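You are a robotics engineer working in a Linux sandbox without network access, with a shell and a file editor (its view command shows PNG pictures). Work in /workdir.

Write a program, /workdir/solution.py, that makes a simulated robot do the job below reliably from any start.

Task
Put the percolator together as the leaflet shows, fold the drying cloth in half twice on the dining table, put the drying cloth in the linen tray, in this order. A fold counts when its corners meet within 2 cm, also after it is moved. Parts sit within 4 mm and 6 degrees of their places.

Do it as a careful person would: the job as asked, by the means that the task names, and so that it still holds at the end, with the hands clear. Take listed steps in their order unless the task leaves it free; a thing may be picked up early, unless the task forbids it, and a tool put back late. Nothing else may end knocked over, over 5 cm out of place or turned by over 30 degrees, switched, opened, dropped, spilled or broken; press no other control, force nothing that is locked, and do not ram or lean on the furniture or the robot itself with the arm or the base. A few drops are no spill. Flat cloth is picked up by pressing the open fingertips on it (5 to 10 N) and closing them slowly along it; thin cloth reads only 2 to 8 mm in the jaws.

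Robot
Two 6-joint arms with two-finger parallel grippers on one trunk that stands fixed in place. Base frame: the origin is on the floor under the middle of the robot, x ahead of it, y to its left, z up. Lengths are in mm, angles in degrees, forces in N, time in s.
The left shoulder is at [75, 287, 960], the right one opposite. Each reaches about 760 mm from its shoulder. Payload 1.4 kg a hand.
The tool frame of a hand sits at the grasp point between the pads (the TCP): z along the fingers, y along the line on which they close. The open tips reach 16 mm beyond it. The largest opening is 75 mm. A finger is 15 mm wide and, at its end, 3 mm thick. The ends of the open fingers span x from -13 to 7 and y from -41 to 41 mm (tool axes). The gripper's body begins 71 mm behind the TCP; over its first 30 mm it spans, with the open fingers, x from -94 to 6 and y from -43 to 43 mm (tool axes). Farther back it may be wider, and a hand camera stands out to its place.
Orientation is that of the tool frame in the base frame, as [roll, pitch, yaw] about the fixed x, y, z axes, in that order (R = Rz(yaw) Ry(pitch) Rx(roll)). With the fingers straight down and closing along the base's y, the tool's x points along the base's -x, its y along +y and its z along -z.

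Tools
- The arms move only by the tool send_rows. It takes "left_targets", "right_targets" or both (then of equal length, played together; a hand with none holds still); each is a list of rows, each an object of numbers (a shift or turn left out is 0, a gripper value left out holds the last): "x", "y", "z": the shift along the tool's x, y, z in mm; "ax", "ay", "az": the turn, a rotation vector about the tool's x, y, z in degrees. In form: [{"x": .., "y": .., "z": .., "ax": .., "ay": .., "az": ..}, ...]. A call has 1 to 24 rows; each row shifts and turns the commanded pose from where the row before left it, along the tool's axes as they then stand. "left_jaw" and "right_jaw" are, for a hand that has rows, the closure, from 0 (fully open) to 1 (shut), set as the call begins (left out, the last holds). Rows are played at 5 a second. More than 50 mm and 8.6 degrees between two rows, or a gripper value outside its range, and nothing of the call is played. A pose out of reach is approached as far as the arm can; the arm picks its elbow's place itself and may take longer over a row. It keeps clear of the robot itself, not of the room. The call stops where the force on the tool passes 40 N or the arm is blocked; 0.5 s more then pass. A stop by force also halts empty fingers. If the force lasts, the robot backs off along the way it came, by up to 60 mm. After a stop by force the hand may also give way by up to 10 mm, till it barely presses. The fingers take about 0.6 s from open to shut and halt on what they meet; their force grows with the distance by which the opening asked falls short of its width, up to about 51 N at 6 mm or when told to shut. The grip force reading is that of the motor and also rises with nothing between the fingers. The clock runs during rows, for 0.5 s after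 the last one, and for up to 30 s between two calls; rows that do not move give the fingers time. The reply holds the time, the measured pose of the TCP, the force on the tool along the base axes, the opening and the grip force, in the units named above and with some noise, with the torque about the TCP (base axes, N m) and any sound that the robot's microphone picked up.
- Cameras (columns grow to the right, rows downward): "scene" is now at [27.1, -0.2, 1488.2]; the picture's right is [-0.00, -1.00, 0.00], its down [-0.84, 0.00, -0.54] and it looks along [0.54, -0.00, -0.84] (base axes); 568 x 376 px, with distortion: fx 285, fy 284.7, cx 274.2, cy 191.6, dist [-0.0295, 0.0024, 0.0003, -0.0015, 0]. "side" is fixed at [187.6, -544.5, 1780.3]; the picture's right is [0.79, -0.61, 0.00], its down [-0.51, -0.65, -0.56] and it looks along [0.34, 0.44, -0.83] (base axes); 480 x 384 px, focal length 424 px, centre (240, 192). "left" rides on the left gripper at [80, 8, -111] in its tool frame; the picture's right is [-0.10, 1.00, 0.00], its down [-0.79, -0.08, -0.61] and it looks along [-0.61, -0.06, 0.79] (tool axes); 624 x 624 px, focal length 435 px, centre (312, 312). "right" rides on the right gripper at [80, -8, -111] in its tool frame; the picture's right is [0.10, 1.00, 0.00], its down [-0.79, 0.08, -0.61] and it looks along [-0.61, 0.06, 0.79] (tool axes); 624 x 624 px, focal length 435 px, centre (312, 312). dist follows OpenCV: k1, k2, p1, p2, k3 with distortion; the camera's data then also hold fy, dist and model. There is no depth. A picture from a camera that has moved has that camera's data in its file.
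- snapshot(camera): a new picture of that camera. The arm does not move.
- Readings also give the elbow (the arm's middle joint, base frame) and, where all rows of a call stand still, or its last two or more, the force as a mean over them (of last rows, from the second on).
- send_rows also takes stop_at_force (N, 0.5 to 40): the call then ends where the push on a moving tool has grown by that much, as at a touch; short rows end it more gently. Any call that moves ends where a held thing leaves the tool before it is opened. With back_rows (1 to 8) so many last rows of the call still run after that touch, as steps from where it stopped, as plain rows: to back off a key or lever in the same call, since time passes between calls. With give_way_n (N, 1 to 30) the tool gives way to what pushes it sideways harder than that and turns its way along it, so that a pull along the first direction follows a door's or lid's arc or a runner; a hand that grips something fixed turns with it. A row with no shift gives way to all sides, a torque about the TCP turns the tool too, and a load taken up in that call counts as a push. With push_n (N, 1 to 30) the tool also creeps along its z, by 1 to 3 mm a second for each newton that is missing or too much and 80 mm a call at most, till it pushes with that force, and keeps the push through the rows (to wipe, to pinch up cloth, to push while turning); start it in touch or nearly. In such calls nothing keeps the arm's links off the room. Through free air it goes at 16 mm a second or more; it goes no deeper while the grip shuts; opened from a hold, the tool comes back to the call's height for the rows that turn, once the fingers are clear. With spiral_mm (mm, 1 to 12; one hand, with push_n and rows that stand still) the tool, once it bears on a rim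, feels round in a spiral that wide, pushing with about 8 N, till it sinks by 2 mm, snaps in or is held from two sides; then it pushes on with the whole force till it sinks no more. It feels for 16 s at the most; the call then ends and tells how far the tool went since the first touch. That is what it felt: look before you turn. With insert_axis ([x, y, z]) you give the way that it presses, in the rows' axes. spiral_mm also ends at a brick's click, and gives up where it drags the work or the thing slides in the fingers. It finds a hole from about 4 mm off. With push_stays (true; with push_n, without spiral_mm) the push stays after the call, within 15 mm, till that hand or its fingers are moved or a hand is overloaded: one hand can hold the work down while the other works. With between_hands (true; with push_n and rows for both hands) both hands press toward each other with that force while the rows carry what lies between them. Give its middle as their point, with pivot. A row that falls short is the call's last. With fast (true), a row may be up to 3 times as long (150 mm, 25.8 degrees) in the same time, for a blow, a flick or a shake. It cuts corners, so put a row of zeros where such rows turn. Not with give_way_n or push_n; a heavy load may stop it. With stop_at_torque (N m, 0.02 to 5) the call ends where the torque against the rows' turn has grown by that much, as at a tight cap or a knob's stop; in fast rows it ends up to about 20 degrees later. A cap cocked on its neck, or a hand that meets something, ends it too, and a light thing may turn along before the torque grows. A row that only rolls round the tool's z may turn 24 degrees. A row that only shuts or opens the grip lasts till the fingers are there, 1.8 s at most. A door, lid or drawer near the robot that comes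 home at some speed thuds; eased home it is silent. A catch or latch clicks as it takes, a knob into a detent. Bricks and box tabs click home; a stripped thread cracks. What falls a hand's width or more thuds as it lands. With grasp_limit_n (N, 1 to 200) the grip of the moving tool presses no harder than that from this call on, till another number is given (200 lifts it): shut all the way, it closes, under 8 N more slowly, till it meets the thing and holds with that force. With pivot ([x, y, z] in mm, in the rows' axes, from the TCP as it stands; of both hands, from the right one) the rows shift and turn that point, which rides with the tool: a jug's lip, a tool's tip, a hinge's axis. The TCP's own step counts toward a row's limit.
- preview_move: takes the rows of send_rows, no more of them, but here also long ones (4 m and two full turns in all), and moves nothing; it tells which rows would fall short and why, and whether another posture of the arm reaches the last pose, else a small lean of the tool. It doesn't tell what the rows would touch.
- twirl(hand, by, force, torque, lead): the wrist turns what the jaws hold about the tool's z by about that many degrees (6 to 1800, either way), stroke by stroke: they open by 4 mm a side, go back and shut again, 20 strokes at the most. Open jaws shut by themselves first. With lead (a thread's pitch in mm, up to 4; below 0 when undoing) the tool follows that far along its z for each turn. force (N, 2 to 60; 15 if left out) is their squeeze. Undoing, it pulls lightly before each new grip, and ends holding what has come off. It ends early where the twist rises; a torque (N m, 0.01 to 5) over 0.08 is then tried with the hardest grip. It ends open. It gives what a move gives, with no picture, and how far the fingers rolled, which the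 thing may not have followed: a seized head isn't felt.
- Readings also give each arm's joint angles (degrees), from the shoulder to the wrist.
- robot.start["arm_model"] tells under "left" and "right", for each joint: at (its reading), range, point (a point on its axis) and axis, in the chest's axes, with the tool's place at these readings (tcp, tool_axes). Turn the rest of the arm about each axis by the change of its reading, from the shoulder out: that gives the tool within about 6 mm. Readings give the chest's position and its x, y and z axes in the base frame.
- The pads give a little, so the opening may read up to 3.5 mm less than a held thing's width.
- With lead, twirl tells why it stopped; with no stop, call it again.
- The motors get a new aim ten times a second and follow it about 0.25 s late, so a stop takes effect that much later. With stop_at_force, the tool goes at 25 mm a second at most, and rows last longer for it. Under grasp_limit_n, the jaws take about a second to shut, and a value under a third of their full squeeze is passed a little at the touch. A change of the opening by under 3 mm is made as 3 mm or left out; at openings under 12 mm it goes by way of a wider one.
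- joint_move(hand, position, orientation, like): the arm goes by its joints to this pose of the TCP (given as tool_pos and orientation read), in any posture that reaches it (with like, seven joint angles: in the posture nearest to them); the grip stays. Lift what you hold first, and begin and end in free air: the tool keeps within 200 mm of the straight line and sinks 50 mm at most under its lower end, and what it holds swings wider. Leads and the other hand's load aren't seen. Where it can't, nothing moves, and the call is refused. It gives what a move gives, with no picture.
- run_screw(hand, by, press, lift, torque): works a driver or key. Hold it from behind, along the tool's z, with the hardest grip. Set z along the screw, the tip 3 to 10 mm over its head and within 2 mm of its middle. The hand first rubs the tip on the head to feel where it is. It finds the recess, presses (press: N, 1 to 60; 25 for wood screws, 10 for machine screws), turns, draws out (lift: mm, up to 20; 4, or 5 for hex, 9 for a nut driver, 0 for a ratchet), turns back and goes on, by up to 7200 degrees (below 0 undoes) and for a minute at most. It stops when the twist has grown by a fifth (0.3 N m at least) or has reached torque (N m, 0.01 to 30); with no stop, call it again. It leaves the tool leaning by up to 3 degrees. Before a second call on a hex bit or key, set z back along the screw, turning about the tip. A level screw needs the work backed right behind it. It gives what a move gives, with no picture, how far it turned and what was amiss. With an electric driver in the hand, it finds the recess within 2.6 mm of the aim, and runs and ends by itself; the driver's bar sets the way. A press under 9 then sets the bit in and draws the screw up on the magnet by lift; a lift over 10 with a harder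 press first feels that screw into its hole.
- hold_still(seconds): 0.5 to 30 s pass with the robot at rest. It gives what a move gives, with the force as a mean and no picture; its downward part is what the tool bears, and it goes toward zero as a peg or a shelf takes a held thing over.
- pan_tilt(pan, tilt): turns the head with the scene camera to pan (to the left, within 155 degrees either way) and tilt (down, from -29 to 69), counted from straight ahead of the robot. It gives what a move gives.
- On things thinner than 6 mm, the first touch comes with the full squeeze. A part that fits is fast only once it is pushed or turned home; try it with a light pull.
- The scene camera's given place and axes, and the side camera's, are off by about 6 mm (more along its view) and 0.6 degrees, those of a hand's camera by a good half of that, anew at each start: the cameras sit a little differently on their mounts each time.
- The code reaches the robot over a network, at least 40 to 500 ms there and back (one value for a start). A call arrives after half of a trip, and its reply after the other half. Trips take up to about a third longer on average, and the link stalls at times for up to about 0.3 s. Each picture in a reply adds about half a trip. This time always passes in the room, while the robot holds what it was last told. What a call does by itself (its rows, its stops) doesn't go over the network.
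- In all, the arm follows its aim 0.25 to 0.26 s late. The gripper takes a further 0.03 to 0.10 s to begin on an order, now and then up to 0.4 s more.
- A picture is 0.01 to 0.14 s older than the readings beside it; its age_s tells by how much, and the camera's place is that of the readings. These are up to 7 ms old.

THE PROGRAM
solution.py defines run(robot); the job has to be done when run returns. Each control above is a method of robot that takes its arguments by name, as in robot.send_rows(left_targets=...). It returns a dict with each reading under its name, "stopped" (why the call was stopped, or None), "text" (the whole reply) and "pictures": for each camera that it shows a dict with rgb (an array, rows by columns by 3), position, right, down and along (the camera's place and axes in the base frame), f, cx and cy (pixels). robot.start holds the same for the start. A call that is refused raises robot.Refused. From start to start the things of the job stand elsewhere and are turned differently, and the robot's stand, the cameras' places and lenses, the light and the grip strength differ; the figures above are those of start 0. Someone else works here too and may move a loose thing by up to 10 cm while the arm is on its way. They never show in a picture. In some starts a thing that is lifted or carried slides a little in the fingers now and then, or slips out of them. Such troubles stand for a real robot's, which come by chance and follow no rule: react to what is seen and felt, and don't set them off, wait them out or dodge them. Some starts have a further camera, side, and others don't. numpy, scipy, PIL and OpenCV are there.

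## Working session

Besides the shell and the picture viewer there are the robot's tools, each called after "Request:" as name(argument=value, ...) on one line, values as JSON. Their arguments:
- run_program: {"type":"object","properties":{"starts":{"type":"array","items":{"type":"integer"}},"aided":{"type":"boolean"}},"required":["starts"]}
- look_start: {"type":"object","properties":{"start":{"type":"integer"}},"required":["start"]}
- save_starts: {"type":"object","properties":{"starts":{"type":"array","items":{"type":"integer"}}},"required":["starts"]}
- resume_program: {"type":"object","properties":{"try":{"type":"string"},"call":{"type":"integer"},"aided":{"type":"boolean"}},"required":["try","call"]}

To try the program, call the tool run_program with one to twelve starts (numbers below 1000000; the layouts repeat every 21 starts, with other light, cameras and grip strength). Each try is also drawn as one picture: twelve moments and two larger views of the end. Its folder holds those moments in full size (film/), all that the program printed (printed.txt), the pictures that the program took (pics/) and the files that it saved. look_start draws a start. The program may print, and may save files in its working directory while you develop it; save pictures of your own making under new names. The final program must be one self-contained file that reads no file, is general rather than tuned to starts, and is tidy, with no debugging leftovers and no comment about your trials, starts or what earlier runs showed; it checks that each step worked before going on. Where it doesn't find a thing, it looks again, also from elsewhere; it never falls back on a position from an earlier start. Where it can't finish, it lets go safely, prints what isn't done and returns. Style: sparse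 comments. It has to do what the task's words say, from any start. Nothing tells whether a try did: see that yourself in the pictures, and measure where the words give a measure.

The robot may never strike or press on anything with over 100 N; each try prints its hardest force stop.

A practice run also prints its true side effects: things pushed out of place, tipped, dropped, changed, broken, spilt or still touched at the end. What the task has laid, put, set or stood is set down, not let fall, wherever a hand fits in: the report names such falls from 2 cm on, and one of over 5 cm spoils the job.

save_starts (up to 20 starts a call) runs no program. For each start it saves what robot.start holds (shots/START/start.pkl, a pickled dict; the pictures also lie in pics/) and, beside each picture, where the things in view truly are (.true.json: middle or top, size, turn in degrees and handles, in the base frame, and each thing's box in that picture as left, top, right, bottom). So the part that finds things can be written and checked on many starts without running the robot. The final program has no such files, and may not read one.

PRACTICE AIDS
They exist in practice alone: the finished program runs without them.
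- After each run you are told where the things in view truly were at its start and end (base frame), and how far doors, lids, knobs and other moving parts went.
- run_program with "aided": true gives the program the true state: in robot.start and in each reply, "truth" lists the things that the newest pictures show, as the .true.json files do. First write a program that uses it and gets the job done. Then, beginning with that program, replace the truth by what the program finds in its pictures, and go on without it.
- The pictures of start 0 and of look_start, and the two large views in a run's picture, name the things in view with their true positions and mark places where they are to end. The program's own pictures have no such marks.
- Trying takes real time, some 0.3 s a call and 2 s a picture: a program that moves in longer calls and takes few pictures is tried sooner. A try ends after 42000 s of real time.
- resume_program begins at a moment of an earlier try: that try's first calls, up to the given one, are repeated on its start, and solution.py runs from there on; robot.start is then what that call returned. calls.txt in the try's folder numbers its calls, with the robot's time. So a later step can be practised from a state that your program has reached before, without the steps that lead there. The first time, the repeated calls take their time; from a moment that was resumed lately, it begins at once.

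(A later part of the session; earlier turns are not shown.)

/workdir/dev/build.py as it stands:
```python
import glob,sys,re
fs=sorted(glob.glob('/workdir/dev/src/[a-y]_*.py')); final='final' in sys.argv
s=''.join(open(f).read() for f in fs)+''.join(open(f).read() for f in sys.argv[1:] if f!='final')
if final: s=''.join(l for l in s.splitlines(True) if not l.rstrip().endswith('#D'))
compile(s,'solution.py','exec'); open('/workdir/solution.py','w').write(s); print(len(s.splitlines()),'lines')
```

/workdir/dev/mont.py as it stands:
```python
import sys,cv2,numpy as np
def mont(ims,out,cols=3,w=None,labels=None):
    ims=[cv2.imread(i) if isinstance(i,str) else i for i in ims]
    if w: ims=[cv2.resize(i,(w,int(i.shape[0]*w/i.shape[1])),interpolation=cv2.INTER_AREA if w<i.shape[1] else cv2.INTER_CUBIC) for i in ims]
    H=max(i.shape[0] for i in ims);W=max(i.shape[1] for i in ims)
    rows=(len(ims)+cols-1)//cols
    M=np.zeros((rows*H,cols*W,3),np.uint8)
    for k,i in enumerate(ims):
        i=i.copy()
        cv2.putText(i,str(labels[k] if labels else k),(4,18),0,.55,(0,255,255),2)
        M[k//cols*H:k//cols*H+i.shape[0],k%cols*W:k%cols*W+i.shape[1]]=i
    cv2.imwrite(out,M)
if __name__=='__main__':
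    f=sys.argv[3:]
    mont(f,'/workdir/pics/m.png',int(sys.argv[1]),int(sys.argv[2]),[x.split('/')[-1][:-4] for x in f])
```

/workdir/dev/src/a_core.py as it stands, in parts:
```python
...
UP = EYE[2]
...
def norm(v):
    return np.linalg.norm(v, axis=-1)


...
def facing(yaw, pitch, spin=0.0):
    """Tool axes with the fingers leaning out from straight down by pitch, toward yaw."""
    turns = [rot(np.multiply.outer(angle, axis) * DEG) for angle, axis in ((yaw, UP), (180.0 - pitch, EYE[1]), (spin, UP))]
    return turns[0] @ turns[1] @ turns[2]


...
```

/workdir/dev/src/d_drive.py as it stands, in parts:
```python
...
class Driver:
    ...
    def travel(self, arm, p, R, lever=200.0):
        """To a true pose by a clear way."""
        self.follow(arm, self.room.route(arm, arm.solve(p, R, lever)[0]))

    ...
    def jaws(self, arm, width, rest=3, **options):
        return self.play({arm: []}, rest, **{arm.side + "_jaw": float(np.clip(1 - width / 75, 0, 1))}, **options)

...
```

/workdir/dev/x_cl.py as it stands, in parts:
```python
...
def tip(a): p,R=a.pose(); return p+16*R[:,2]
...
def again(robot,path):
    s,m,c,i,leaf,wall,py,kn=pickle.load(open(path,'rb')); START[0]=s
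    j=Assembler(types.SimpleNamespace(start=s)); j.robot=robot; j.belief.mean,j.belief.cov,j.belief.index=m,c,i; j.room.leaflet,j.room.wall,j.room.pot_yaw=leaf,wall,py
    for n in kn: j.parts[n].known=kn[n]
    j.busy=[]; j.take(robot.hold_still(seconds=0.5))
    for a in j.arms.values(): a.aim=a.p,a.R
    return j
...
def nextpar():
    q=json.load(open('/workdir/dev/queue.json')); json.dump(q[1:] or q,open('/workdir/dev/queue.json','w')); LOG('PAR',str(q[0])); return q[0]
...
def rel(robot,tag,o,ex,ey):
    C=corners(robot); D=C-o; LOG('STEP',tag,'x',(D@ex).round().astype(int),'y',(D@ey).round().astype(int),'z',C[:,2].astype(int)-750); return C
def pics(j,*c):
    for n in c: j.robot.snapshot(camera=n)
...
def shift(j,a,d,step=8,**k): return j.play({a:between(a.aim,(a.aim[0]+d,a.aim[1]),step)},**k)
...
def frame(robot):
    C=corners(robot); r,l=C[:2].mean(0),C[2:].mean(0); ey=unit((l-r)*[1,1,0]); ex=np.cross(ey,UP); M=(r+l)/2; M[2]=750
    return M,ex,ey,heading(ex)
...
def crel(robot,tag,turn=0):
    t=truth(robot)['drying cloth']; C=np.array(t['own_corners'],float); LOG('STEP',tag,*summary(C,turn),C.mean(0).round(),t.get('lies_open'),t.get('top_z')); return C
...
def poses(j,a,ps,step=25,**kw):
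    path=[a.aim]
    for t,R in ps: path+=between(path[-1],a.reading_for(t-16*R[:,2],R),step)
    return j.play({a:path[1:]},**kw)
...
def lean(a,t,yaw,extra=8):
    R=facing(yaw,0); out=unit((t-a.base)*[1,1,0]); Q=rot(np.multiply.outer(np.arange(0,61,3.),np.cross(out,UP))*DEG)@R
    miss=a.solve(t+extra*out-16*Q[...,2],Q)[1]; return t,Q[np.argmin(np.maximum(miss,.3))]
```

```bash
cd /workdir; cat dev/x_aid.py dev/x_cl.py
```

```text
NAMES={'coffee pot':'pot','pump stem':'stem','copper spring':'spring','coffee filter cup':'cup','spreader plate':'plate','coffee pot lid':'lid','amber knob':'knob'}
def truth(robot,cams=('scene',)):
    T={}
    for c in cams: T.update({NAMES.get(t['name'],t['name']):t for t in robot.snapshot(camera=c)['truth']})
    return T
def aided(j,robot):
    T={NAMES.get(t['name'],t['name']):t for t in robot.start['truth']}
    for n,p in j.parts.items():
        if n in T: p.put(np.r_[T[n]['centre'][:2],750],1.5)
    j.room.pot_yaw=T['pot']['yaw']; t=T['dining table']['top']; j.room.wall=t[0]+300
    j.room.leaflet=(np.array([t[0]+95,t[1],750]),0,500)
    return T
def cl(robot,tag=''):
    T=truth(robot); c=T.get('drying cloth',{}); C=np.array(c.get('own_corners',np.zeros((4,3))),float); LOG('CLOTH',tag,C.astype(int).tolist(),c.get('lies_open'),c.get('top_z'))
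    if 'side' in START[0]['pictures']: robot.snapshot(camera='side')
    return C
def both(j,goals,step=25,**kw):
    paths={a:between(a.aim,a.reading_for(g[0]-16*g[1][:,2],g[1]),step) for a,g in goals.items()}; n=max(map(len,paths.values()))
    return j.play({a:[(a.aim[0]+(paths[a][-1][0]-a.aim[0])*k/n,rot(rotvec(paths[a][-1][1]@a.aim[1].T)*k/n)@a.aim[1]) for k in range(1,n+1)] for a in goals},**kw)
def tip(a): p,R=a.pose(); return p+16*R[:,2]
def pinch(j,a,at,R,w=30,F=7,G=30):
    j.jaws(a,w); j.travel(a,at+30*UP-16*R[:,2],R)
    j.glide(a,at+8*UP-16*R[:,2],R,10); j.settle(a,at+8*UP-16*R[:,2],R)
    ax=list(map(float,-UP@a.pose()[1]))
    j.play({a:[]},10,push_n=F,insert_axis=ax,push_stays=True); j.view(a.side)
    pass
    j.jaws(a,0,rest=8,push_n=F,insert_axis=ax,grasp_limit_n=G); j.view(a.side)
    LOG('shut',a.side,'w',w,'F',F,tip(a)-at,'WIDTH',a.width,a.force); a.aim=a.p,a.R
def park(j):
    j.travel(j.left,np.array([250,430,1000.]),facing(30,5)); j.travel(j.right,np.array([250,-400,1000.]),facing(0,10))
def prep(robot):
    START[0]=robot.start; j=Assembler(robot); T=aided(j,robot); L,Rr=j.left,j.right
    for a in(L,Rr): j.calibrate(a,(75,40))
    j.travel(Rr,np.array([300,-300,1000.]),facing(0,10)); j.look(Rr)
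    j.travel(Rr,np.array([250,-400,1000.]),facing(0,10)); j.look(Rr)
    j.travel(L,np.array([330,-20,950.]),facing(-60,15)); j.look(L)
    j.travel(L,np.array([340,0,900.]),facing(-70,25)); j.look(L)
    park(j); return j,T
import pickle,types
def keep(j,robot,name):
    pickle.dump((START[0],j.belief.mean,j.belief.cov,j.belief.index,j.room.leaflet,j.room.wall,j.room.pot_yaw,{n:p.known for n,p in j.parts.items()}),open(name+'.pkl','wb'))
    r=robot.hold_still(seconds=0.5); LOG('KEEP',name,r['time']); print('KEEP',name,r['time'])
START=[None]
def again(robot,path):
    s,m,c,i,leaf,wall,py,kn=pickle.load(open(path,'rb')); START[0]=s
    j=Assembler(types.SimpleNamespace(start=s)); j.robot=robot; j.belief.mean,j.belief.cov,j.belief.index=m,c,i; j.room.leaflet,j.room.wall,j.room.pot_yaw=leaf,wall,py
    for n in kn: j.parts[n].known=kn[n]
    j.busy=[]; j.take(robot.hold_still(seconds=0.5))
    for a in j.arms.values(): a.aim=a.p,a.R
    return j
def fold1(j,robot,C):
    L,Rr=j.left,j.right
    C=C[np.argsort(C[:,0])]; near=C[:2][np.argsort(C[:2,1])]; far=C[2:][np.argsort(C[2:,1])]
    mid=(near+far)/2; ey=unit(mid[1]-mid[0]); ex=np.cross(ey,UP); yaw=heading(ex)
    R={L:facing(yaw-90,0),Rr:facing(yaw+90,-10)}; at={L:mid[1]-65*ey,Rr:mid[0]+65*ey}
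    for a in(L,Rr): pinch(j,a,at[a],R[a],50)
    at={a:np.r_[tip(a)[:2],751] for a in at}
    for dx,dz in((0,70),(0,150),(70,150),(50,115),(10,75),(-30,35),(-62,8)):
        both(j,{a:(at[a]+dx*ex+dz*UP,R[a]) for a in at})
    j.play({L:[],Rr:[]},5,left_jaw=.7,right_jaw=.7)
    j.play({a:between(a.aim,(a.aim[0]+60*UP,a.aim[1]),20) for a in at}); park(j); return cl(robot,'fold 1')
def unpinch(j,a,w):
    ax=list(map(float,-UP@a.pose()[1]))
    j.jaws(a,w,rest=6,push_n=4,insert_axis=ax); j.nudge(a,35*UP)
def sweep(j,a,edge,inward,R0,depth,gap,layers,F=7,G=50,pics=True):
    """edge-push: inner finger fixed"""
    def pose(w):
        h=1.2*layers; roll=min(np.arctan2(h,w+3),12*DEG); R=rot(np.cross(inward,UP)*roll)@R0
        return np.r_[edge[:2],750]+inward*(depth-w/2*np.cos(roll))+UP*(w/2+1.5)*np.sin(roll)-16*R[:,2],R
    w=depth+gap; j.jaws(a,w); p,R=pose(w); j.travel(a,p+35*UP,R); j.glide(a,p+10*UP,R,10); j.settle(a,p+10*UP,R)
    ax=lambda: list(map(float,-UP@a.pose()[1]))
    j.play({a:[]},10,push_n=F,insert_axis=ax(),push_stays=True); j.view(a.side); LOG('  pressed',a.pose()[0]-p,a.force)
    ws=list(np.linspace(w,14,int((w-14)/7)+2)[1:])+[0]
    for k,w in enumerate(ws):
        p,R=pose(max(w,2*layers)); now=a.pose(); a.aim=a.p,a.R; d=p-now[0]; d[2]=0
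        j.play({a:between(a.aim,(a.p+d,R@now[1].T@a.R),4)},1 if w else 5,push_n=F,insert_axis=ax(),push_stays=True,grasp_limit_n=G,**{a.side+'_jaw':float(1-w/75)})
        LOG('  step',w,a.width,a.pose()[0]-p,a.force,j.reply['time'])
        if pics and (k%2==1 or w==0): j.view(a.side)
    a.aim=a.p,a.R
import json
def nextpar():
    q=json.load(open('/workdir/dev/queue.json')); json.dump(q[1:] or q,open('/workdir/dev/queue.json','w')); LOG('PAR',str(q[0])); return q[0]
def spread(C): return round(max(norm(a-b) for a in C for b in C))
def fold1(j,robot,C,w=50,inset=65,pull=3,roll=30):
    L,Rr=j.left,j.right
    C=C[np.argsort(C[:,0])]; near=C[:2][np.argsort(C[:2,1])]; far=C[2:][np.argsort(C[2:,1])]
    mid=(near+far)/2; ey=unit(mid[1]-mid[0]); ex=np.cross(ey,UP); yaw=heading(ex)
    R={L:facing(yaw-90,0),Rr:facing(yaw+90,-10)}; at={L:mid[1]-inset*ey,Rr:mid[0]+inset*ey}
    for a in(L,Rr): pinch(j,a,at[a],R[a],w)
    at={a:np.r_[tip(a)[:2],751]+pull*ey*-a.mirror for a in at}; x0=490-mid[:,0].mean()
    for dx,dz,r in((0,70,0),(0,140,roll/2),(x0,140,roll),(x0-70,105,roll),(x0-170,8,roll)):
        both(j,{a:(at[a]+dx*ex+dz*UP,rot(-ey*r*DEG)@R[a]) for a in at}); cl(robot,(dx,dz)); LOG(tip(L),tip(Rr),L.force,Rr.force)
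    j.play({L:[],Rr:[]},5,left_jaw=.75,right_jaw=.75)
    j.play({a:between(a.aim,(a.aim[0]+50*UP-30*ex,a.aim[1]),20) for a in at}); park(j); return cl(robot,'fold 1')
def lay2(j,robot,R,ex,ey,tag='fold 2'):
    L=j.left; m=np.r_[tip(L)[:2],751]; y0=-60-m[1]
    for dy,dz,roll in((0,100,0),(0,200,20),(y0,200,35),(y0+110,150,35),(y0+190,70,35),(y0+260,10,35)):
        Rk=rot(-ex*roll*DEG)@R; both(j,{L:(m+dy*ey+dz*UP,Rk)})
        if dz in(200,150) and roll==35: C=cl(robot,('HANG',dz,L.width,*tip(L).round()))
    j.jaws(L,22,rest=5); j.nudge(L,40*UP+30*ey); park(j); C=cl(robot,tag); LOG('RESULT',spread(C),(C-C.mean(0))[:,:2].round().astype(int).tolist()); return C
def rub(j,robot,a,at,R,moves,F=7,w=0):
    j.jaws(a,w); j.travel(a,at+30*UP-16*R[:,2],R); j.glide(a,at+10*UP-16*R[:,2],R,10)
    ax=lambda: list(map(float,-UP@a.pose()[1]))
    j.play({a:[]},10,push_n=F,insert_axis=ax(),push_stays=True); C0=cl(robot,('pressed',*tip(a).round(1)))
    for d in moves:
        t=tip(a); j.nudge(a,d,step=5,push_n=F,insert_axis=ax(),push_stays=True); C=np.array(truth(robot)['drying cloth']['own_corners'])
        LOG('RUB',F,(tip(a)-t).round(),(C-C0)[:,:2].astype(int).tolist(),a.force); C0=C; j.view(a.side)
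    j.nudge(a,40*UP)
def lean_for(a,t,R0,toward,most=50):
    """least lean (wrist away from `toward`) that reaches tip t"""
    for r in range(0,most+1,5):
        R=rot(np.cross(toward,UP)*r*DEG)@R0
        if a.solve(t-16*R[:,2],R)[1]<.5: return r
    return most
def result(j,robot,tag='end'):
    park(j); C=cl(robot,tag); LOG('RESULT',spread(C),(C-C.mean(0))[:,:2].round().astype(int).tolist(),C[:,2].astype(int).tolist()); return C
def corners(robot): return np.array(truth(robot)['drying cloth']['own_corners'],float)
def rel(robot,tag,o,ex,ey):
    C=corners(robot); D=C-o; LOG('STEP',tag,'x',(D@ex).round().astype(int),'y',(D@ey).round().astype(int),'z',C[:,2].astype(int)-750); return C
def pics(j,*c):
    for n in c: j.robot.snapshot(camera=n)
def fold1o(j,robot,C,w=62,inset=50,pull=3,roll=15,edge=345,extra=0):
    L,Rr=j.left,j.right
    C=C[np.argsort(C[:,0])]; near=C[:2][np.argsort(C[:2,1])]; far=C[2:][np.argsort(C[2:,1])]
    mid=(near+far)/2; ey=unit(mid[1]-mid[0]); ex=np.cross(ey,UP); yaw=heading(ex)
    R={L:facing(yaw-90,0),Rr:facing(yaw+90,0)}; at={L:mid[1]-inset*ey,Rr:mid[0]+inset*ey}
    for a in(L,Rr): pinch(j,a,at[a],R[a],w)
    at={a:np.r_[tip(a)[:2],751]+pull*ey*-a.mirror for a in at}; x0=edge-47-mid[:,0].mean()
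    for dx,dz,r in((0,70,0),(0,140,0),(x0,140,roll),(x0+70,105,roll),(x0+170+extra,8,roll)):
        both(j,{a:(at[a]+dx*ex+dz*UP,rot(ey*r*DEG)@R[a]) for a in at}); rel(robot,(dx,dz),tip(L),ex,ey)
    j.play({L:[],Rr:[]},5,left_jaw=.75,right_jaw=.75)
    j.play({a:between(a.aim,(a.aim[0]+50*UP+10*ex,a.aim[1]),20) for a in at}); park(j); return cl(robot,'fold 1')
def to(j,a,t,R,step=20,**k): return j.glide(a,t-16*R[:,2],R,step,**k)
def fine(j,a,t,R): j.settle(a,t-16*R[:,2],R)
def shift(j,a,d,step=8,**k): return j.play({a:between(a.aim,(a.aim[0]+d,a.aim[1]),step)},**k)
def J(a,w): return {a.side+'_jaw':float(np.clip(1-w/75,0,1))}
def hump(j,a,at,R,w0=74,w1=34,depth=10):
    j.jaws(a,w0); j.travel(a,at+35*UP-16*R[:,2],R); to(j,a,at+8*UP,R,10); fine(j,a,at+8*UP,R)
    shift(j,a,-(8+depth)*UP,5,rest=2); LOG('STEP pressed',(tip(a)-at).round(1),a.force)
    for w in np.linspace(w0,w1,4)[1:]: j.jaws(a,w,rest=3)
    LOG('STEP humped',(tip(a)-at).round(1),a.force,a.width); t=tip(a)
    shift(j,a,(depth+3)*UP,5); shift(j,a,45*UP,15,**J(a,w1+10)); return t
def edgehold(j,a,edge,inward,R,depth=25,gap=14,press=8,G=40,steps=3):
    w=depth+gap; at=np.r_[edge[:2],750]+inward*(depth-w/2); j.jaws(a,w)
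    j.travel(a,at+45*UP-16*R[:,2],R); to(j,a,at+24*UP,R,10); fine(j,a,at+24*UP,R); pics(j,a.side)
    shift(j,a,-(24+press)*UP,6,rest=2); LOG('STEP edge',(tip(a)-at).round(1),a.force)
    for k in range(1,steps+1):
        shift(j,a,inward*w/2/steps,4,rest=2 if k<steps else 6,grasp_limit_n=G,**J(a,w*(1-k/steps)))
    LOG('STEP edge shut',(tip(a)-at).round(1),a.force,a.width); pics(j,a.side)
def pair(j,holds,R,c0,c,turn,extra={},step=25,**kw):
    Z=rot(UP*turn*DEG); return both(j,{a:(c+Z@(holds[a]-c0),Z@extra.get(a,EYE)@R[a]) for a in holds},step,**kw)
def summary(C,turn=0):
    D=(C-C.mean(0))@rot(UP*turn*DEG); return spread(C),D[:,:2].round().astype(int).tolist(),(C[:,2]-750).astype(int).tolist()
def edgehold(j,a,edge,inward,R0,depth=25,gap=12,h=3.5,press=10,G=40,steps=3,cap=15,slide=1.):
    w0=depth+gap; e=np.r_[edge[:2],750]
    def pose(w):
        roll=min(np.arctan2(h,w+3),cap*DEG); R=rot(np.cross(inward,UP)*roll)@R0
        return e+inward*(depth-w0/2+slide*(w0-w)/2)+UP*(w/2+1.5)*np.sin(roll)-16*R[:,2],R
    j.jaws(a,w0); p,R=pose(w0); j.travel(a,p+45*UP,R); j.glide(a,p+20*UP,R,10); j.settle(a,p+20*UP,R)
    shift(j,a,-(20+press)*UP,6,rest=2); LOG('STEP edge',h,(a.pose()[0]-p).round(1),a.force); pics(j,a.side)
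    for k in range(1,steps+1):
        w=w0*(1-k/steps); p1,R1=pose(max(w,3))
        j.play({a:between(a.aim,(a.aim[0]+p1-p,R1@R.T@a.aim[1]),3)},2 if k<steps else 6,grasp_limit_n=G,**J(a,w)); p,R=p1,R1
        if k==2: pics(j,a.side)
    LOG('STEP edge shut',(a.pose()[0]-p).round(1),a.force,'WIDTH',a.width)
def frame(robot):
    C=corners(robot); r,l=C[:2].mean(0),C[2:].mean(0); ey=unit((l-r)*[1,1,0]); ex=np.cross(ey,UP); M=(r+l)/2; M[2]=750
    return M,ex,ey,heading(ex)
def pinch2(j,a,at,R,w=45,depth=14,G=40):
    j.jaws(a,w); j.travel(a,at+40*UP-16*R[:,2],R); to(j,a,at+18*UP,R,10); fine(j,a,at+18*UP,R)
    shift(j,a,-(18+depth)*UP,6,rest=2); LOG('STEP pressed',(tip(a)-at).round(1),a.force)
    for x in(2*w/3,w/3): j.jaws(a,x,rest=2)
    j.jaws(a,0,rest=6,grasp_limit_n=G); LOG('STEP pinched',(tip(a)-at).round(1),a.force,'WIDTH',a.width)
def best_pitch(a,t,yaw,ps=(0,8,16,24,32,40)):
    for p in ps:
        R=facing(yaw,p)
        if a.solve(t-16*R[:,2],R)[1]<.3 and a.solve(t+6*UP+8*unit((t-a.base)*[1,1,0])-16*R[:,2],R)[1]<.3: return p
    return ps[-1]
def fold1t(j,robot,C,turn=-20,w=62,inset=45,pull=3,edge=360,roll=0):
    L,Rr=j.left,j.right
    C=C[np.argsort(C[:,0])]; near=C[:2][np.argsort(C[:2,1])]; far=C[2:][np.argsort(C[2:,1])]
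    mid=(near+far)/2; ey=unit(mid[1]-mid[0]); ex=np.cross(ey,UP); yaw=heading(ex)
    R={L:facing(yaw-90,0),Rr:facing(yaw+90,0)}; at={L:mid[1]-inset*ey,Rr:mid[0]+inset*ey}
    for a in(L,Rr): pinch2(j,a,at[a],R[a],w,depth=16)
    at={a:np.r_[tip(a)[:2],750]+pull*ey*-a.mirror for a in at}; c0=(at[L]+at[Rr])/2
    d=level(turn); E=np.array([edge,c0[1],750]); t=turn-yaw
    for c,k in((c0+70*UP,0),(c0+140*UP,0),(E-47*d+140*UP,t),(E+23*d+105*UP,t),(E+123*d+9*UP,t)):
        Z=rot(UP*k*DEG); goals={}
        for a in at:
            p=c+Z@(at[a]-c0); y=yaw+k+90*a.mirror; goals[a]=(p,facing(y,best_pitch(a,p,y)))
        both(j,goals); rel(robot,(*(c-c0).round(),),tip(L),Z@ex,Z@ey)
    j.play({L:[],Rr:[]},5,left_jaw=.75,right_jaw=.75)
    j.play({a:between(a.aim,(a.aim[0]+50*UP,a.aim[1]),20) for a in at}); park(j); return cl(robot,'fold 1')
def neck(j,a,at,yaw,T=35,w=74,depth=14,G=40,strokes=(),look=True,go=True):
    R=facing(yaw,T,180); d=level(yaw); t=at+5.5*np.cos(T*DEG)*d+5.5*np.sin(T*DEG)*UP
    if go: j.jaws(a,w); j.travel(a,t+40*UP-16*R[:,2],R)
    for k,w1 in enumerate(list(strokes)+[0]):
        to(j,a,t+14*UP,R,10); fine(j,a,t+14*UP,R); shift(j,a,-(14+depth)*UP,6,rest=2); LOG('STEP pressed',((tip(a)-t)@rot(UP*yaw*DEG)).round(1),a.force)
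        if look: pics(j,a.side)
        for x in np.linspace(w,max(w1,12),4)[1:]:
            j.jaws(a,x,rest=2)
        if look: pics(j,a.side)
        if w1: shift(j,a,(depth+8)*UP,6); j.jaws(a,w)
    j.jaws(a,0,rest=6,grasp_limit_n=G); LOG('STEP necked',((tip(a)-t)@rot(UP*yaw*DEG)).round(1),a.force,'WIDTH',a.width)
    if look: pics(j,a.side)
    return R
def teal_points(j,cam,z=752):
    v=j.view(cam); r,g,b=np.moveaxis(cv2.GaussianBlur(v.rgb,(0,0),1).astype(float),-1,0)
    m=cv2.morphologyEx(np.uint8(((g-r)/(g+r+20)>.17)&(g>.75*b)),cv2.MORPH_OPEN,np.ones((3,3)))
    return v.cast(np.argwhere(m)[:,::-1].astype(float),z)
def edge_at(j,cam,M,ex,ey,ys,far=False,z=752):
    D=teal_points(j,cam,z)-M; x,y=D@ex,D@ey
    return [np.percentile(x[(abs(y-k)<4)&(abs(x-(125 if far else 20))<60)],99.7 if far else .3) for k in ys]
def layout(j,at,R,c0,path,robot,ex,ey,leans={},step=25,pic=()):
    for n,(c,t,k) in enumerate(path):
        pair(j,at,R,c0,c,t,{a:rot(-ex*k[a]*DEG) for a in k},step); Z=rot(UP*t*DEG); a,b=at
        rel(robot,(*(c-c0).round(),a.width,b.width,*((tip(a)-tip(b))@Z@np.array([ex,ey,UP]).T).round()),tip(b),Z@ex,Z@ey)
        if n in pic: pics(j,'side')
    return Z@ex,Z@ey
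def crel(robot,tag,turn=0):
    t=truth(robot)['drying cloth']; C=np.array(t['own_corners'],float); LOG('STEP',tag,*summary(C,turn),C.mean(0).round(),t.get('lies_open'),t.get('top_z')); return C
def reach(j,a,t,yaw,step=30,lean=0):
    R=facing(yaw,0); out=unit((t-a.base)*[1,1,0])
    for p in range(0,61,5):
        Q=rot(np.cross(out,UP)*p*DEG)@R
        if a.solve(t+8*out-16*Q[:,2],Q)[1]<.3: break
    return to(j,a,t,Q,step)
def poses(j,a,ps,step=25,**kw):
    path=[a.aim]
    for t,R in ps: path+=between(path[-1],a.reading_for(t-16*R[:,2],R),step)
    return j.play({a:path[1:]},**kw)
def flip(j,robot,a,A,B,yaw,T,ex,ey,slack=.9,hi=65,M=None,pic=True):
    mid=(A+B)/2; r=norm(B-A)/2
    def pose(th):
        s=np.sin(th*DEG); return mid+(A-mid)*np.cos(th*DEG)+UP*r*slack*s,facing(yaw,T+(hi-T)*s,th-90)
    for ths in((15,30,45),(60,75,90),(105,120,135),(150,160)):
        poses(j,a,[pose(t) for t in ths]); rel(robot,('flip',ths[-1],a.width),M,ex,ey)
        if pic: pics(j,'side')
def fold1h(j,robot,C,turn=0,w=62,inset=45,pull=3,edge=360,dy=0):
    L,Rr=j.left,j.right
    C=C[np.argsort(C[:,0])]; near=C[:2][np.argsort(C[:2,1])]; far=C[2:][np.argsort(C[2:,1])]
    mid=(near+far)/2; ey=unit(mid[1]-mid[0]); ex=np.cross(ey,UP); yaw=heading(ex)
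    R={L:facing(yaw-90,0),Rr:facing(yaw+90,0)}; at={L:mid[1]-inset*ey,Rr:mid[0]+inset*ey}
    for a in(L,Rr): pinch2(j,a,at[a],R[a],w,depth=16)
    at={a:np.r_[tip(a)[:2],750]+pull*ey*-a.mirror for a in at}; c0=(at[L]+at[Rr])/2
    d=level(turn); E=np.array([edge,c0[1]+dy,750]); t=turn-yaw
    for c,k in((c0+70*UP,0),(c0+140*UP,0),(E-47*d+140*UP,t),(E+23*d+105*UP,t),(E+123*d+9*UP,t)):
        Z=rot(UP*k*DEG); goals={}
        for a in at:
            p=c+Z@(at[a]-c0); y=yaw+k+90*a.mirror; goals[a]=(p,facing(y,best_pitch(a,p,y)))
        both(j,goals)
    j.jaws(Rr,19,rest=5); shift(j,Rr,50*UP,20); j.travel(Rr,np.array([250,-400,1000.]),facing(0,10))
def lean(a,t,yaw,extra=8):
    R=facing(yaw,0); out=unit((t-a.base)*[1,1,0]); Q=rot(np.multiply.outer(np.arange(0,61,3.),np.cross(out,UP))*DEG)@R
    miss=a.solve(t+extra*out-16*Q[...,2],Q)[1]; return t,Q[np.argmin(np.maximum(miss,.3))]
```

```bash
cd /workdir; cat dev/x17.py; cat lg.sh; cat dev/mv.py; cat dev/ortho.py; cat dev/t9.py | head -30; cat runs/066_start2/log.txt | tail -12; tail -12 runs/066_start2/calls.txt | cut -c1-200
```

```text
def run(robot):
    j=again(robot,'/workdir/runs/013_start2/flat.pkl'); fold1h(j,robot,corners(robot),dy=20); M,ex,ey,yaw=frame(robot); rel(robot,('held',*M.round(),*tip(j.left).round()),M,ex,ey); keep(j,robot,'held')
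#!/bin/bash
for d in $(ls -d /workdir/runs/* | tail -${1:-1}); do echo $d; grep -v "^   t \|^route" $d/log.txt | grep "${2:-.}" | cut -c1-220; done
import cv2,sys,glob,json,numpy as np; sys.path.insert(0,'/workdir/dev')
from mont import mont
# mv.py nruns cols size [x y half]: all hand pictures + side crops of the last runs
def crop(f,x,y,h):
    d=json.load(open(f[:-3]+'json')); P=(np.array([x,y,790])-d['position'])@np.array([d['right'],d['down'],d['along']]).T; u=P[:2]/P[2]*d['f']+[d['cx'],d['cy']]; r=h/P[2]*d['f']
    return cv2.getRectSubPix(cv2.imread(f),(int(2*r),int(2*r)),tuple(map(float,u)))
n,c,s=map(int,sys.argv[1:4]); xyh=list(map(float,sys.argv[4:7])) or [400,40,220]; last=int(sys.argv[7]) if len(sys.argv)>7 else 99
ims,names=[],[]
for d in sorted(glob.glob('/workdir/runs/*'))[-n:]:
    for f in sorted(f for k in('left','right','side') for f in glob.glob(d+f'/pics/*{k}.png') if not f.split('/')[-1].startswith('000'))[-last:]:
        ims.append(cv2.resize(crop(f,*xyh) if 'side' in f else cv2.imread(f),(s,s),interpolation=cv2.INTER_AREA if 'side' not in f else cv2.INTER_CUBIC)); names.append(d.split('/')[-1][:3]+' '+f.split('/')[-1][:5])
mont(ims,'/workdir/pics/m.png',c,s,names)
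import cv2,sys,glob,json,numpy as np; sys.path.insert(0,'/workdir/dev')
from mont import mont
def ortho(f,x0,x1,y0,y1,k=2,z=755):
    d=json.load(open(f[:-3]+'json')); X,Y=np.meshgrid(np.arange(x1,x0,-1/k),np.arange(y1,y0,-1/k),indexing='ij')
    P=(np.dstack([X,Y,X*0+z])-d['position'])@np.array([d['right'],d['down'],d['along']]).T
    K=np.array([[d['f'],0,d['cx']-.5],[0,d.get('fy',d['f']),d['cy']-.5],[0,0,1]])
    u=cv2.projectPoints(P.reshape(-1,3),np.zeros(3),np.zeros(3),K,np.array(d.get('dist',[0]*5),float))[0].reshape(X.shape+(2,)).astype(np.float32)
    im=cv2.remap(cv2.imread(f),u,None,cv2.INTER_CUBIC)
    for x in range(-1000,1000,50):
        if x0<x<x1: cv2.line(im,(0,int((x1-x)*k)),(12,int((x1-x)*k)),(0,0,255)); cv2.putText(im,str(x),(14,int((x1-x)*k)+4),0,.4,(0,0,255))
        if y0<x<y1: cv2.line(im,(int((y1-x)*k),im.shape[0]-12),(int((y1-x)*k),im.shape[0]),(0,0,255)); cv2.putText(im,str(x),(int((y1-x)*k)-10,im.shape[0]-14),0,.4,(0,0,255))
    return im
if __name__=='__main__':
    fs=sys.argv[7:]; mont([ortho(f,*map(int,sys.argv[1:5]),float(sys.argv[5])) for f in fs],'/workdir/pics/m.png',int(sys.argv[6]),None,[f.split('/')[-1][:-4] for f in fs])
from t5 import *
def gap2(pl,Rl,pr,Rr_,wl=4,wr=3):
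    ql,ml=L.solve(pl-16*Rl[:,2],Rl); qr,mr=Rr.solve(pr-16*Rr_[:,2],Rr_)
    a,ra=j.room.balls(L,ql,wl); b,rb=j.room.balls(Rr,qr,wr)
    d=norm(a[:,None]-b)-ra[:,None]-rb; i,k=np.unravel_index(d.argmin(),d.shape)
    return round(d.min()),i-len(a),k-len(b),'miss',round(float(ml),1),round(float(mr),1),'low',round((a[:,2]-ra)[ra>0].min()-750),round((b[:,2]-rb)[rb>0].min()-750)
if __name__=='__main__':
    yaw=-22; ex=level(yaw); ey=level(yaw+90); M=np.array([360,20,750.])
    for kp in(0,10,20):
      for roll in(0,20,30,45,55):
        print(kp,roll,gap2(M+120*ex+5*UP,rot(-ex*roll*DEG)@facing(yaw,kp),M+10*ex,facing(yaw,35,180),4,74))
    print(gap2(np.array([471.6,45.4,785.5]),facing(-26.5,0),np.array([374,42,776.]),facing(-1.5,48,-90),50))
STEP pinched [ 0.8 -1.4 -0.1] [-1.   0.5  9. ] WIDTH 2.1
   t 56.4  l [378.3 197.7 815.9] [ 0.  -0.8 -0.3] 2.1 r [ 368.6 -124.5  817.1] [ 0.6 -0.1 -0.8] 2.1
   t 58.0  l [377.2 197.1 904.5] [ 0.1 -0.5 -1.1] 2.1 r [ 368.9 -124.8  906.3] [0.7 1.5 0.3] 2.1
   t 59.4  l [315.1 216.5 908.6] [ 0.9 -1.4 -0.4] 2.1 r [ 311.7 -104.4  906.7] [-0.8 -0.6 -0.2] 2.1
   t 61.0  l [381.4 217.2 875.5] [-0.4 -0.5  0. ] 2.1 r [ 379.4 -104.4  873.8] [-0.4  0.2 -0.2] 2.1
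   t 63.0  l [483.  215.1 781.1] [-1.5 -0.1  0.3] 2.1 r [ 479.5 -103.7  778.3] [-2.3 -0.6  0.3] 2.1
   t 64.6  r [ 479.9 -104.   778.3] [-0.7 -0.7  0. ] 19.2
   t 66.2  r [ 480.2 -103.9  824.1] [0.7 0.1 0.8] 19.2
route 1 0 13.4 [20. 20.]
   t 69.8  r [ 249.8 -400.8 1002.4] [1.3 0.2 0.5] 19.2
STEP held 366.0 58.0 750.0 483.0 215.0 765.0 x [-3  3  3 -3] y [-204 -198  204  198] z [3 1 1 2]
KEEP held 71.2
38 54.9 s send_rows
39 56.4 s send_rows
40 58.0 s send_rows
41 59.4 s send_rows
42 61.0 s send_rows
43 63.0 s send_rows
44 64.6 s send_rows
45 66.2 s send_rows
46 69.8 s send_rows
47 69.9 s snapshot
48 70.1 s snapshot
49 71.2 s hold_still
```

```bash
cd /workdir; cat > dev/x18.py <<'E'
def run(robot):
    j=again(robot,'/workdir/runs/066_start2/held.pkl'); L=j.left; P=nextpar(); M,ex,ey,yaw=frame(robot)
    for x,y,z,w in P['path']:
        poses(j,L,[lean(L,np.array([x,y,750.+z]),w)]); rel(robot,(x,y,z,w,L.width),M,ex,ey); pics(j,'side')
    C=crel(robot,'laid')
    j.jaws(L,20,rest=5); shift(j,L,50*UP,20); j.travel(L,np.array([250,430,1000.]),facing(30,5)); crel(robot,'free'); pics(j,'side')
E
cat > dev/queue.json <<'E'
[{"path":[[475,185,110,-75],[440,130,185,-10],[400,40,190,50],[370,-40,165,65],[410,-70,100,68],[480,-104,22,70]]}]
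E
python3 dev/build.py dev/x_aid.py dev/x_cl.py dev/x18.py
```

```text
1145 lines
```

Request:
resume_program(try="066_start2", call=49, aided=true)

```text
start 2: the program ran to its end; ended at 94 s after 26 calls; force stops 0; side effects: none; picture: runs/067_start2/film.png
truly, at the start (base frame, mm): coffee pot middle [456.0, -267.0, 807.0], turned -1.0 degrees; pump stem middle [338.0, -400.0, 815.0], turned 165.0 degrees; copper spring middle [645.0, -360.0, 760.0], turned 36.0 degrees; coffee filter cup middle [234.0, -426.0, 770.0], turned -76.0 degrees; spreader plate middle [266.0, -219.0, 757.0], turned 1.0 degrees; coffee pot lid middle [470.0, -401.0, 773.0], turned -155.0 degrees; amber knob middle [236.0, -337.0, 765.0], turned 2.0 degrees; drying cloth middle [375.0, 41.0, 751.0], its own corners [[226.0, -164.0, 751.0], [508.0, -166.0, 751.0], [517.0, 237.0, 751.0], [235.0, 239.0, 751.0]], 100% lying open; dining table top [471.0, 30.0, 750.0], turned -90.0 degrees; linen tray top [417.0, 411.0, 757.0], turned -99.0 degrees; leaflet middle [666.0, 38.0, 883.0], turned -87.0 degrees
truly, at the end (base frame, mm): coffee pot middle [456.0, -267.0, 807.0], turned -1.0 degrees; pump stem middle [338.0, -400.0, 815.0], turned 165.0 degrees; copper spring middle [645.0, -360.0, 760.0], turned 36.0 degrees; coffee filter cup middle [234.0, -426.0, 770.0], turned -76.0 degrees; spreader plate middle [266.0, -219.0, 757.0], turned 1.0 degrees; coffee pot lid middle [470.0, -401.0, 773.0], turned -155.0 degrees; amber knob middle [236.0, -337.0, 765.0], turned 2.0 degrees; drying cloth middle [441.0, -44.0, 760.0], its own corners [[364.0, -106.0, 753.0], [371.0, -101.0, 751.0], [393.0, -137.0, 751.0], [392.0, -99.0, 756.0]], 25% lying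 open; dining table top [471.0, 30.0, 750.0], turned -90.0 degrees; linen tray top [417.0, 411.0, 757.0], turned -99.0 degrees; linen tray middle [417.0, 411.0, 765.0], turned -99.0 degrees
```

```bash
cd /workdir; ./lg.sh 1 "SHORT\|STEP\|RESULT"; python3 dev/mv.py 1 4 400 420 40 260
```

```text
/workdir/runs/067_start2
STEP 475 185 110 -75 2.1 x [ -7   0 100  92] y [-190 -185  190  188] z [3 1 1 1]
STEP 440 130 185 -10 2.1 x [-6  1 39 39] y [-157 -153   88   75] z [ 3  1 48 47]
STEP 400 40 190 50 2.1 x [-6  1 12 21] y [-157 -153  -50  -48] z [ 3  1 57 54]
STEP 370 -40 165 65 2.1 x [ -6   1 -10  -1] y [-157 -153 -142 -133] z [ 3  1 37 33]
STEP 410 -70 100 68 2.1 x [-6  1 19 22] y [-157 -153 -161 -150] z [2 1 5 5]
STEP 480 -104 22 70 2.1 x [ 0  7 29 28] y [-164 -159 -194 -157] z [3 1 1 7]
STEP laid 42 [[-16, 4], [-9, 10], [13, -26], [12, 12]] [3, 1, 1, 7] [ 380. -110.  753.] 0.25 795.0
STEP free 42 [[-16, 5], [-9, 10], [13, -26], [12, 12]] [3, 1, 1, 6] [ 380. -111.  753.] 0.25 796.0
```

View /workdir/pics/m.png

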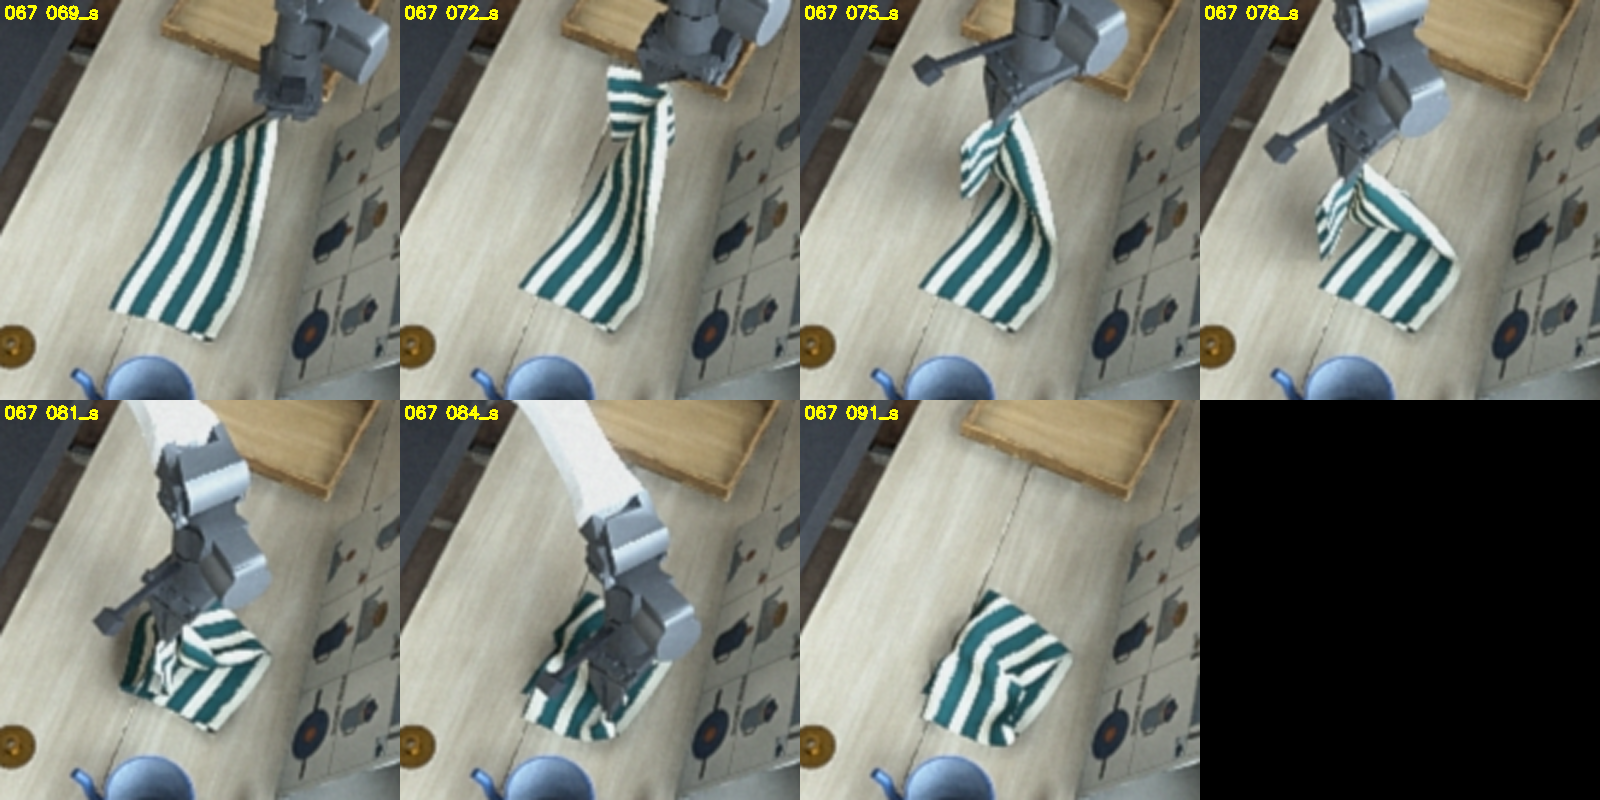

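```bash
cd /workdir
cat > dev/x18.py <<'E'
def run(robot):
    j=again(robot,'/workdir/runs/066_start2/held.pkl'); L=j.left; P=nextpar(); M,ex,ey,yaw=frame(robot)
    poses(j,L,[lean(L,np.array([x,y,750.+z]),w) for x,y,z,w in P['path']]); C=rel(robot,'turned',M,ex,ey); pics(j,'side')
    o=C[:2].mean(0); o[2]=750
    for x,y,z,w in P['lay']:
        poses(j,L,[lean(L,o+[x,y,z],w)]); C=rel(robot,(x,y,z,w,L.width,*(tip(L)-o).round()),o,ex,ey); pics(j,'side')
    for k in range(P.get('servo',0)):
        e=C[:2].mean(0)-C[2:].mean(0); e[2]=0
        if norm(e)<3: break
        d=np.array([e[0]/1.3,e[1]+0*e[0],0])*.8; shift(j,L,d); C=rel(robot,('servo',*d.round(),*(tip(L)-o).round()),o,ex,ey)
    C=crel(robot,'laid')
    j.jaws(L,20,rest=5); shift(j,L,50*UP,20); j.travel(L,np.array([250,430,1000.]),facing(30,5)); crel(robot,'free'); pics(j,'side')
E
cat > dev/queue.json <<'E'
[{"path":[[475,185,110,-75],[440,130,185,-10],[400,70,190,50]],"lay":[[-10,80,165,70],[5,75,125,75],[50,65,75,78],[100,55,22,78]],"servo":3},
{"path":[[475,185,110,-75],[440,130,185,-10],[400,70,190,50]],"lay":[[-30,100,165,70],[-10,90,130,75],[50,70,95,78],[105,50,22,78]],"servo":3},
{"path":[[475,185,110,-75],[440,130,185,-10],[400,70,190,50]],"lay":[[10,70,165,70],[25,65,125,75],[70,55,70,78],[115,45,20,78]],"servo":3}]
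E
python3 dev/build.py dev/x_aid.py dev/x_cl.py dev/x18.py
```

```text
1151 lines
```

Request:
resume_program(try="066_start2", call=49, aided=true)

```text
start 2: the program ran to its end; ended at 97 s after 29 calls; force stops 0; side effects: none; picture: runs/068_start2/film.png
truly, at the start (base frame, mm): coffee pot middle [456.0, -267.0, 807.0], turned -1.0 degrees; pump stem middle [338.0, -400.0, 815.0], turned 165.0 degrees; copper spring middle [645.0, -360.0, 760.0], turned 36.0 degrees; coffee filter cup middle [234.0, -426.0, 770.0], turned -76.0 degrees; spreader plate middle [266.0, -219.0, 757.0], turned 1.0 degrees; coffee pot lid middle [470.0, -401.0, 773.0], turned -155.0 degrees; amber knob middle [236.0, -337.0, 765.0], turned 2.0 degrees; drying cloth middle [375.0, 41.0, 751.0], its own corners [[226.0, -164.0, 751.0], [508.0, -166.0, 751.0], [517.0, 237.0, 751.0], [235.0, 239.0, 751.0]], 100% lying open; dining table top [471.0, 30.0, 750.0], turned -90.0 degrees; linen tray top [417.0, 411.0, 757.0], turned -99.0 degrees; leaflet middle [666.0, 38.0, 883.0], turned -87.0 degrees
truly, at the end (base frame, mm): coffee pot middle [456.0, -267.0, 807.0], turned -1.0 degrees; pump stem middle [338.0, -400.0, 815.0], turned 165.0 degrees; copper spring middle [645.0, -360.0, 760.0], turned 36.0 degrees; coffee filter cup middle [234.0, -426.0, 770.0], turned -76.0 degrees; spreader plate middle [266.0, -219.0, 757.0], turned 1.0 degrees; coffee pot lid middle [470.0, -401.0, 773.0], turned -155.0 degrees; amber knob middle [236.0, -337.0, 765.0], turned 2.0 degrees; drying cloth middle [435.0, -25.0, 760.0], its own corners [[359.0, -98.0, 753.0], [366.0, -94.0, 751.0], [348.0, -80.0, 751.0], [359.0, -61.0, 752.0]], 25% lying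 open; dining table top [471.0, 30.0, 750.0], turned -90.0 degrees; linen tray top [417.0, 411.0, 757.0], turned -99.0 degrees; linen tray middle [417.0, 411.0, 765.0], turned -99.0 degrees
```

Request:
resume_program(try="066_start2", call=49, aided=true)

```text
start 2: the program ran to its end; ended at 96 s after 29 calls; force stops 0; side effects: none; picture: runs/069_start2/film.png
truly, at the start (base frame, mm): coffee pot middle [456.0, -267.0, 807.0], turned -1.0 degrees; pump stem middle [338.0, -400.0, 815.0], turned 165.0 degrees; copper spring middle [645.0, -360.0, 760.0], turned 36.0 degrees; coffee filter cup middle [234.0, -426.0, 770.0], turned -76.0 degrees; spreader plate middle [266.0, -219.0, 757.0], turned 1.0 degrees; coffee pot lid middle [470.0, -401.0, 773.0], turned -155.0 degrees; amber knob middle [236.0, -337.0, 765.0], turned 2.0 degrees; drying cloth middle [375.0, 41.0, 751.0], its own corners [[226.0, -164.0, 751.0], [508.0, -166.0, 751.0], [517.0, 237.0, 751.0], [235.0, 239.0, 751.0]], 100% lying open; dining table top [471.0, 30.0, 750.0], turned -90.0 degrees; linen tray top [417.0, 411.0, 757.0], turned -99.0 degrees; leaflet middle [666.0, 38.0, 883.0], turned -87.0 degrees
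truly, at the end (base frame, mm): coffee pot middle [456.0, -267.0, 807.0], turned -1.0 degrees; pump stem middle [338.0, -400.0, 815.0], turned 165.0 degrees; copper spring middle [645.0, -360.0, 760.0], turned 36.0 degrees; coffee filter cup middle [234.0, -426.0, 770.0], turned -76.0 degrees; spreader plate middle [266.0, -219.0, 757.0], turned 1.0 degrees; coffee pot lid middle [470.0, -401.0, 773.0], turned -155.0 degrees; amber knob middle [236.0, -337.0, 765.0], turned 2.0 degrees; drying cloth middle [444.0, -30.0, 759.0], its own corners [[364.0, -101.0, 753.0], [371.0, -97.0, 751.0], [349.0, -79.0, 751.0], [363.0, -60.0, 751.0]], 27% lying open; dining table top [471.0, 30.0, 750.0], turned -90.0 degrees; linen tray top [417.0, 411.0, 757.0], turned -99.0 degrees; linen tray middle [417.0, 411.0, 765.0], turned -99.0 degrees
```

Request:
resume_program(try="066_start2", call=49, aided=true)

```text
start 2: the program ran to its end; ended at 97 s after 29 calls; force stops 0; side effects: none; picture: runs/070_start2/film.png
truly, at the start (base frame, mm): coffee pot middle [456.0, -267.0, 807.0], turned -1.0 degrees; pump stem middle [338.0, -400.0, 815.0], turned 165.0 degrees; copper spring middle [645.0, -360.0, 760.0], turned 36.0 degrees; coffee filter cup middle [234.0, -426.0, 770.0], turned -76.0 degrees; spreader plate middle [266.0, -219.0, 757.0], turned 1.0 degrees; coffee pot lid middle [470.0, -401.0, 773.0], turned -155.0 degrees; amber knob middle [236.0, -337.0, 765.0], turned 2.0 degrees; drying cloth middle [375.0, 41.0, 751.0], its own corners [[226.0, -164.0, 751.0], [508.0, -166.0, 751.0], [517.0, 237.0, 751.0], [235.0, 239.0, 751.0]], 100% lying open; dining table top [471.0, 30.0, 750.0], turned -90.0 degrees; linen tray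 top [417.0, 411.0, 757.0], turned -99.0 degrees; leaflet middle [666.0, 38.0, 883.0], turned -87.0 degrees
truly, at the end (base frame, mm): coffee pot middle [456.0, -267.0, 807.0], turned -1.0 degrees; pump stem middle [338.0, -400.0, 815.0], turned 165.0 degrees; copper spring middle [645.0, -360.0, 760.0], turned 36.0 degrees; coffee filter cup middle [234.0, -426.0, 770.0], turned -76.0 degrees; spreader plate middle [266.0, -219.0, 757.0], turned 1.0 degrees; coffee pot lid middle [470.0, -401.0, 773.0], turned -155.0 degrees; amber knob middle [236.0, -337.0, 765.0], turned 2.0 degrees; drying cloth middle [419.0, -37.0, 760.0], its own corners [[334.0, -111.0, 753.0], [342.0, -107.0, 751.0], [356.0, -105.0, 754.0], [360.0, -83.0, 754.0]], 26% lying open; dining table top [471.0, 30.0, 750.0], turned -90.0 degrees; linen tray top [417.0, 411.0, 757.0], turned -99.0 degrees; linen tray middle [417.0, 411.0, 765.0], turned -99.0 degrees
```

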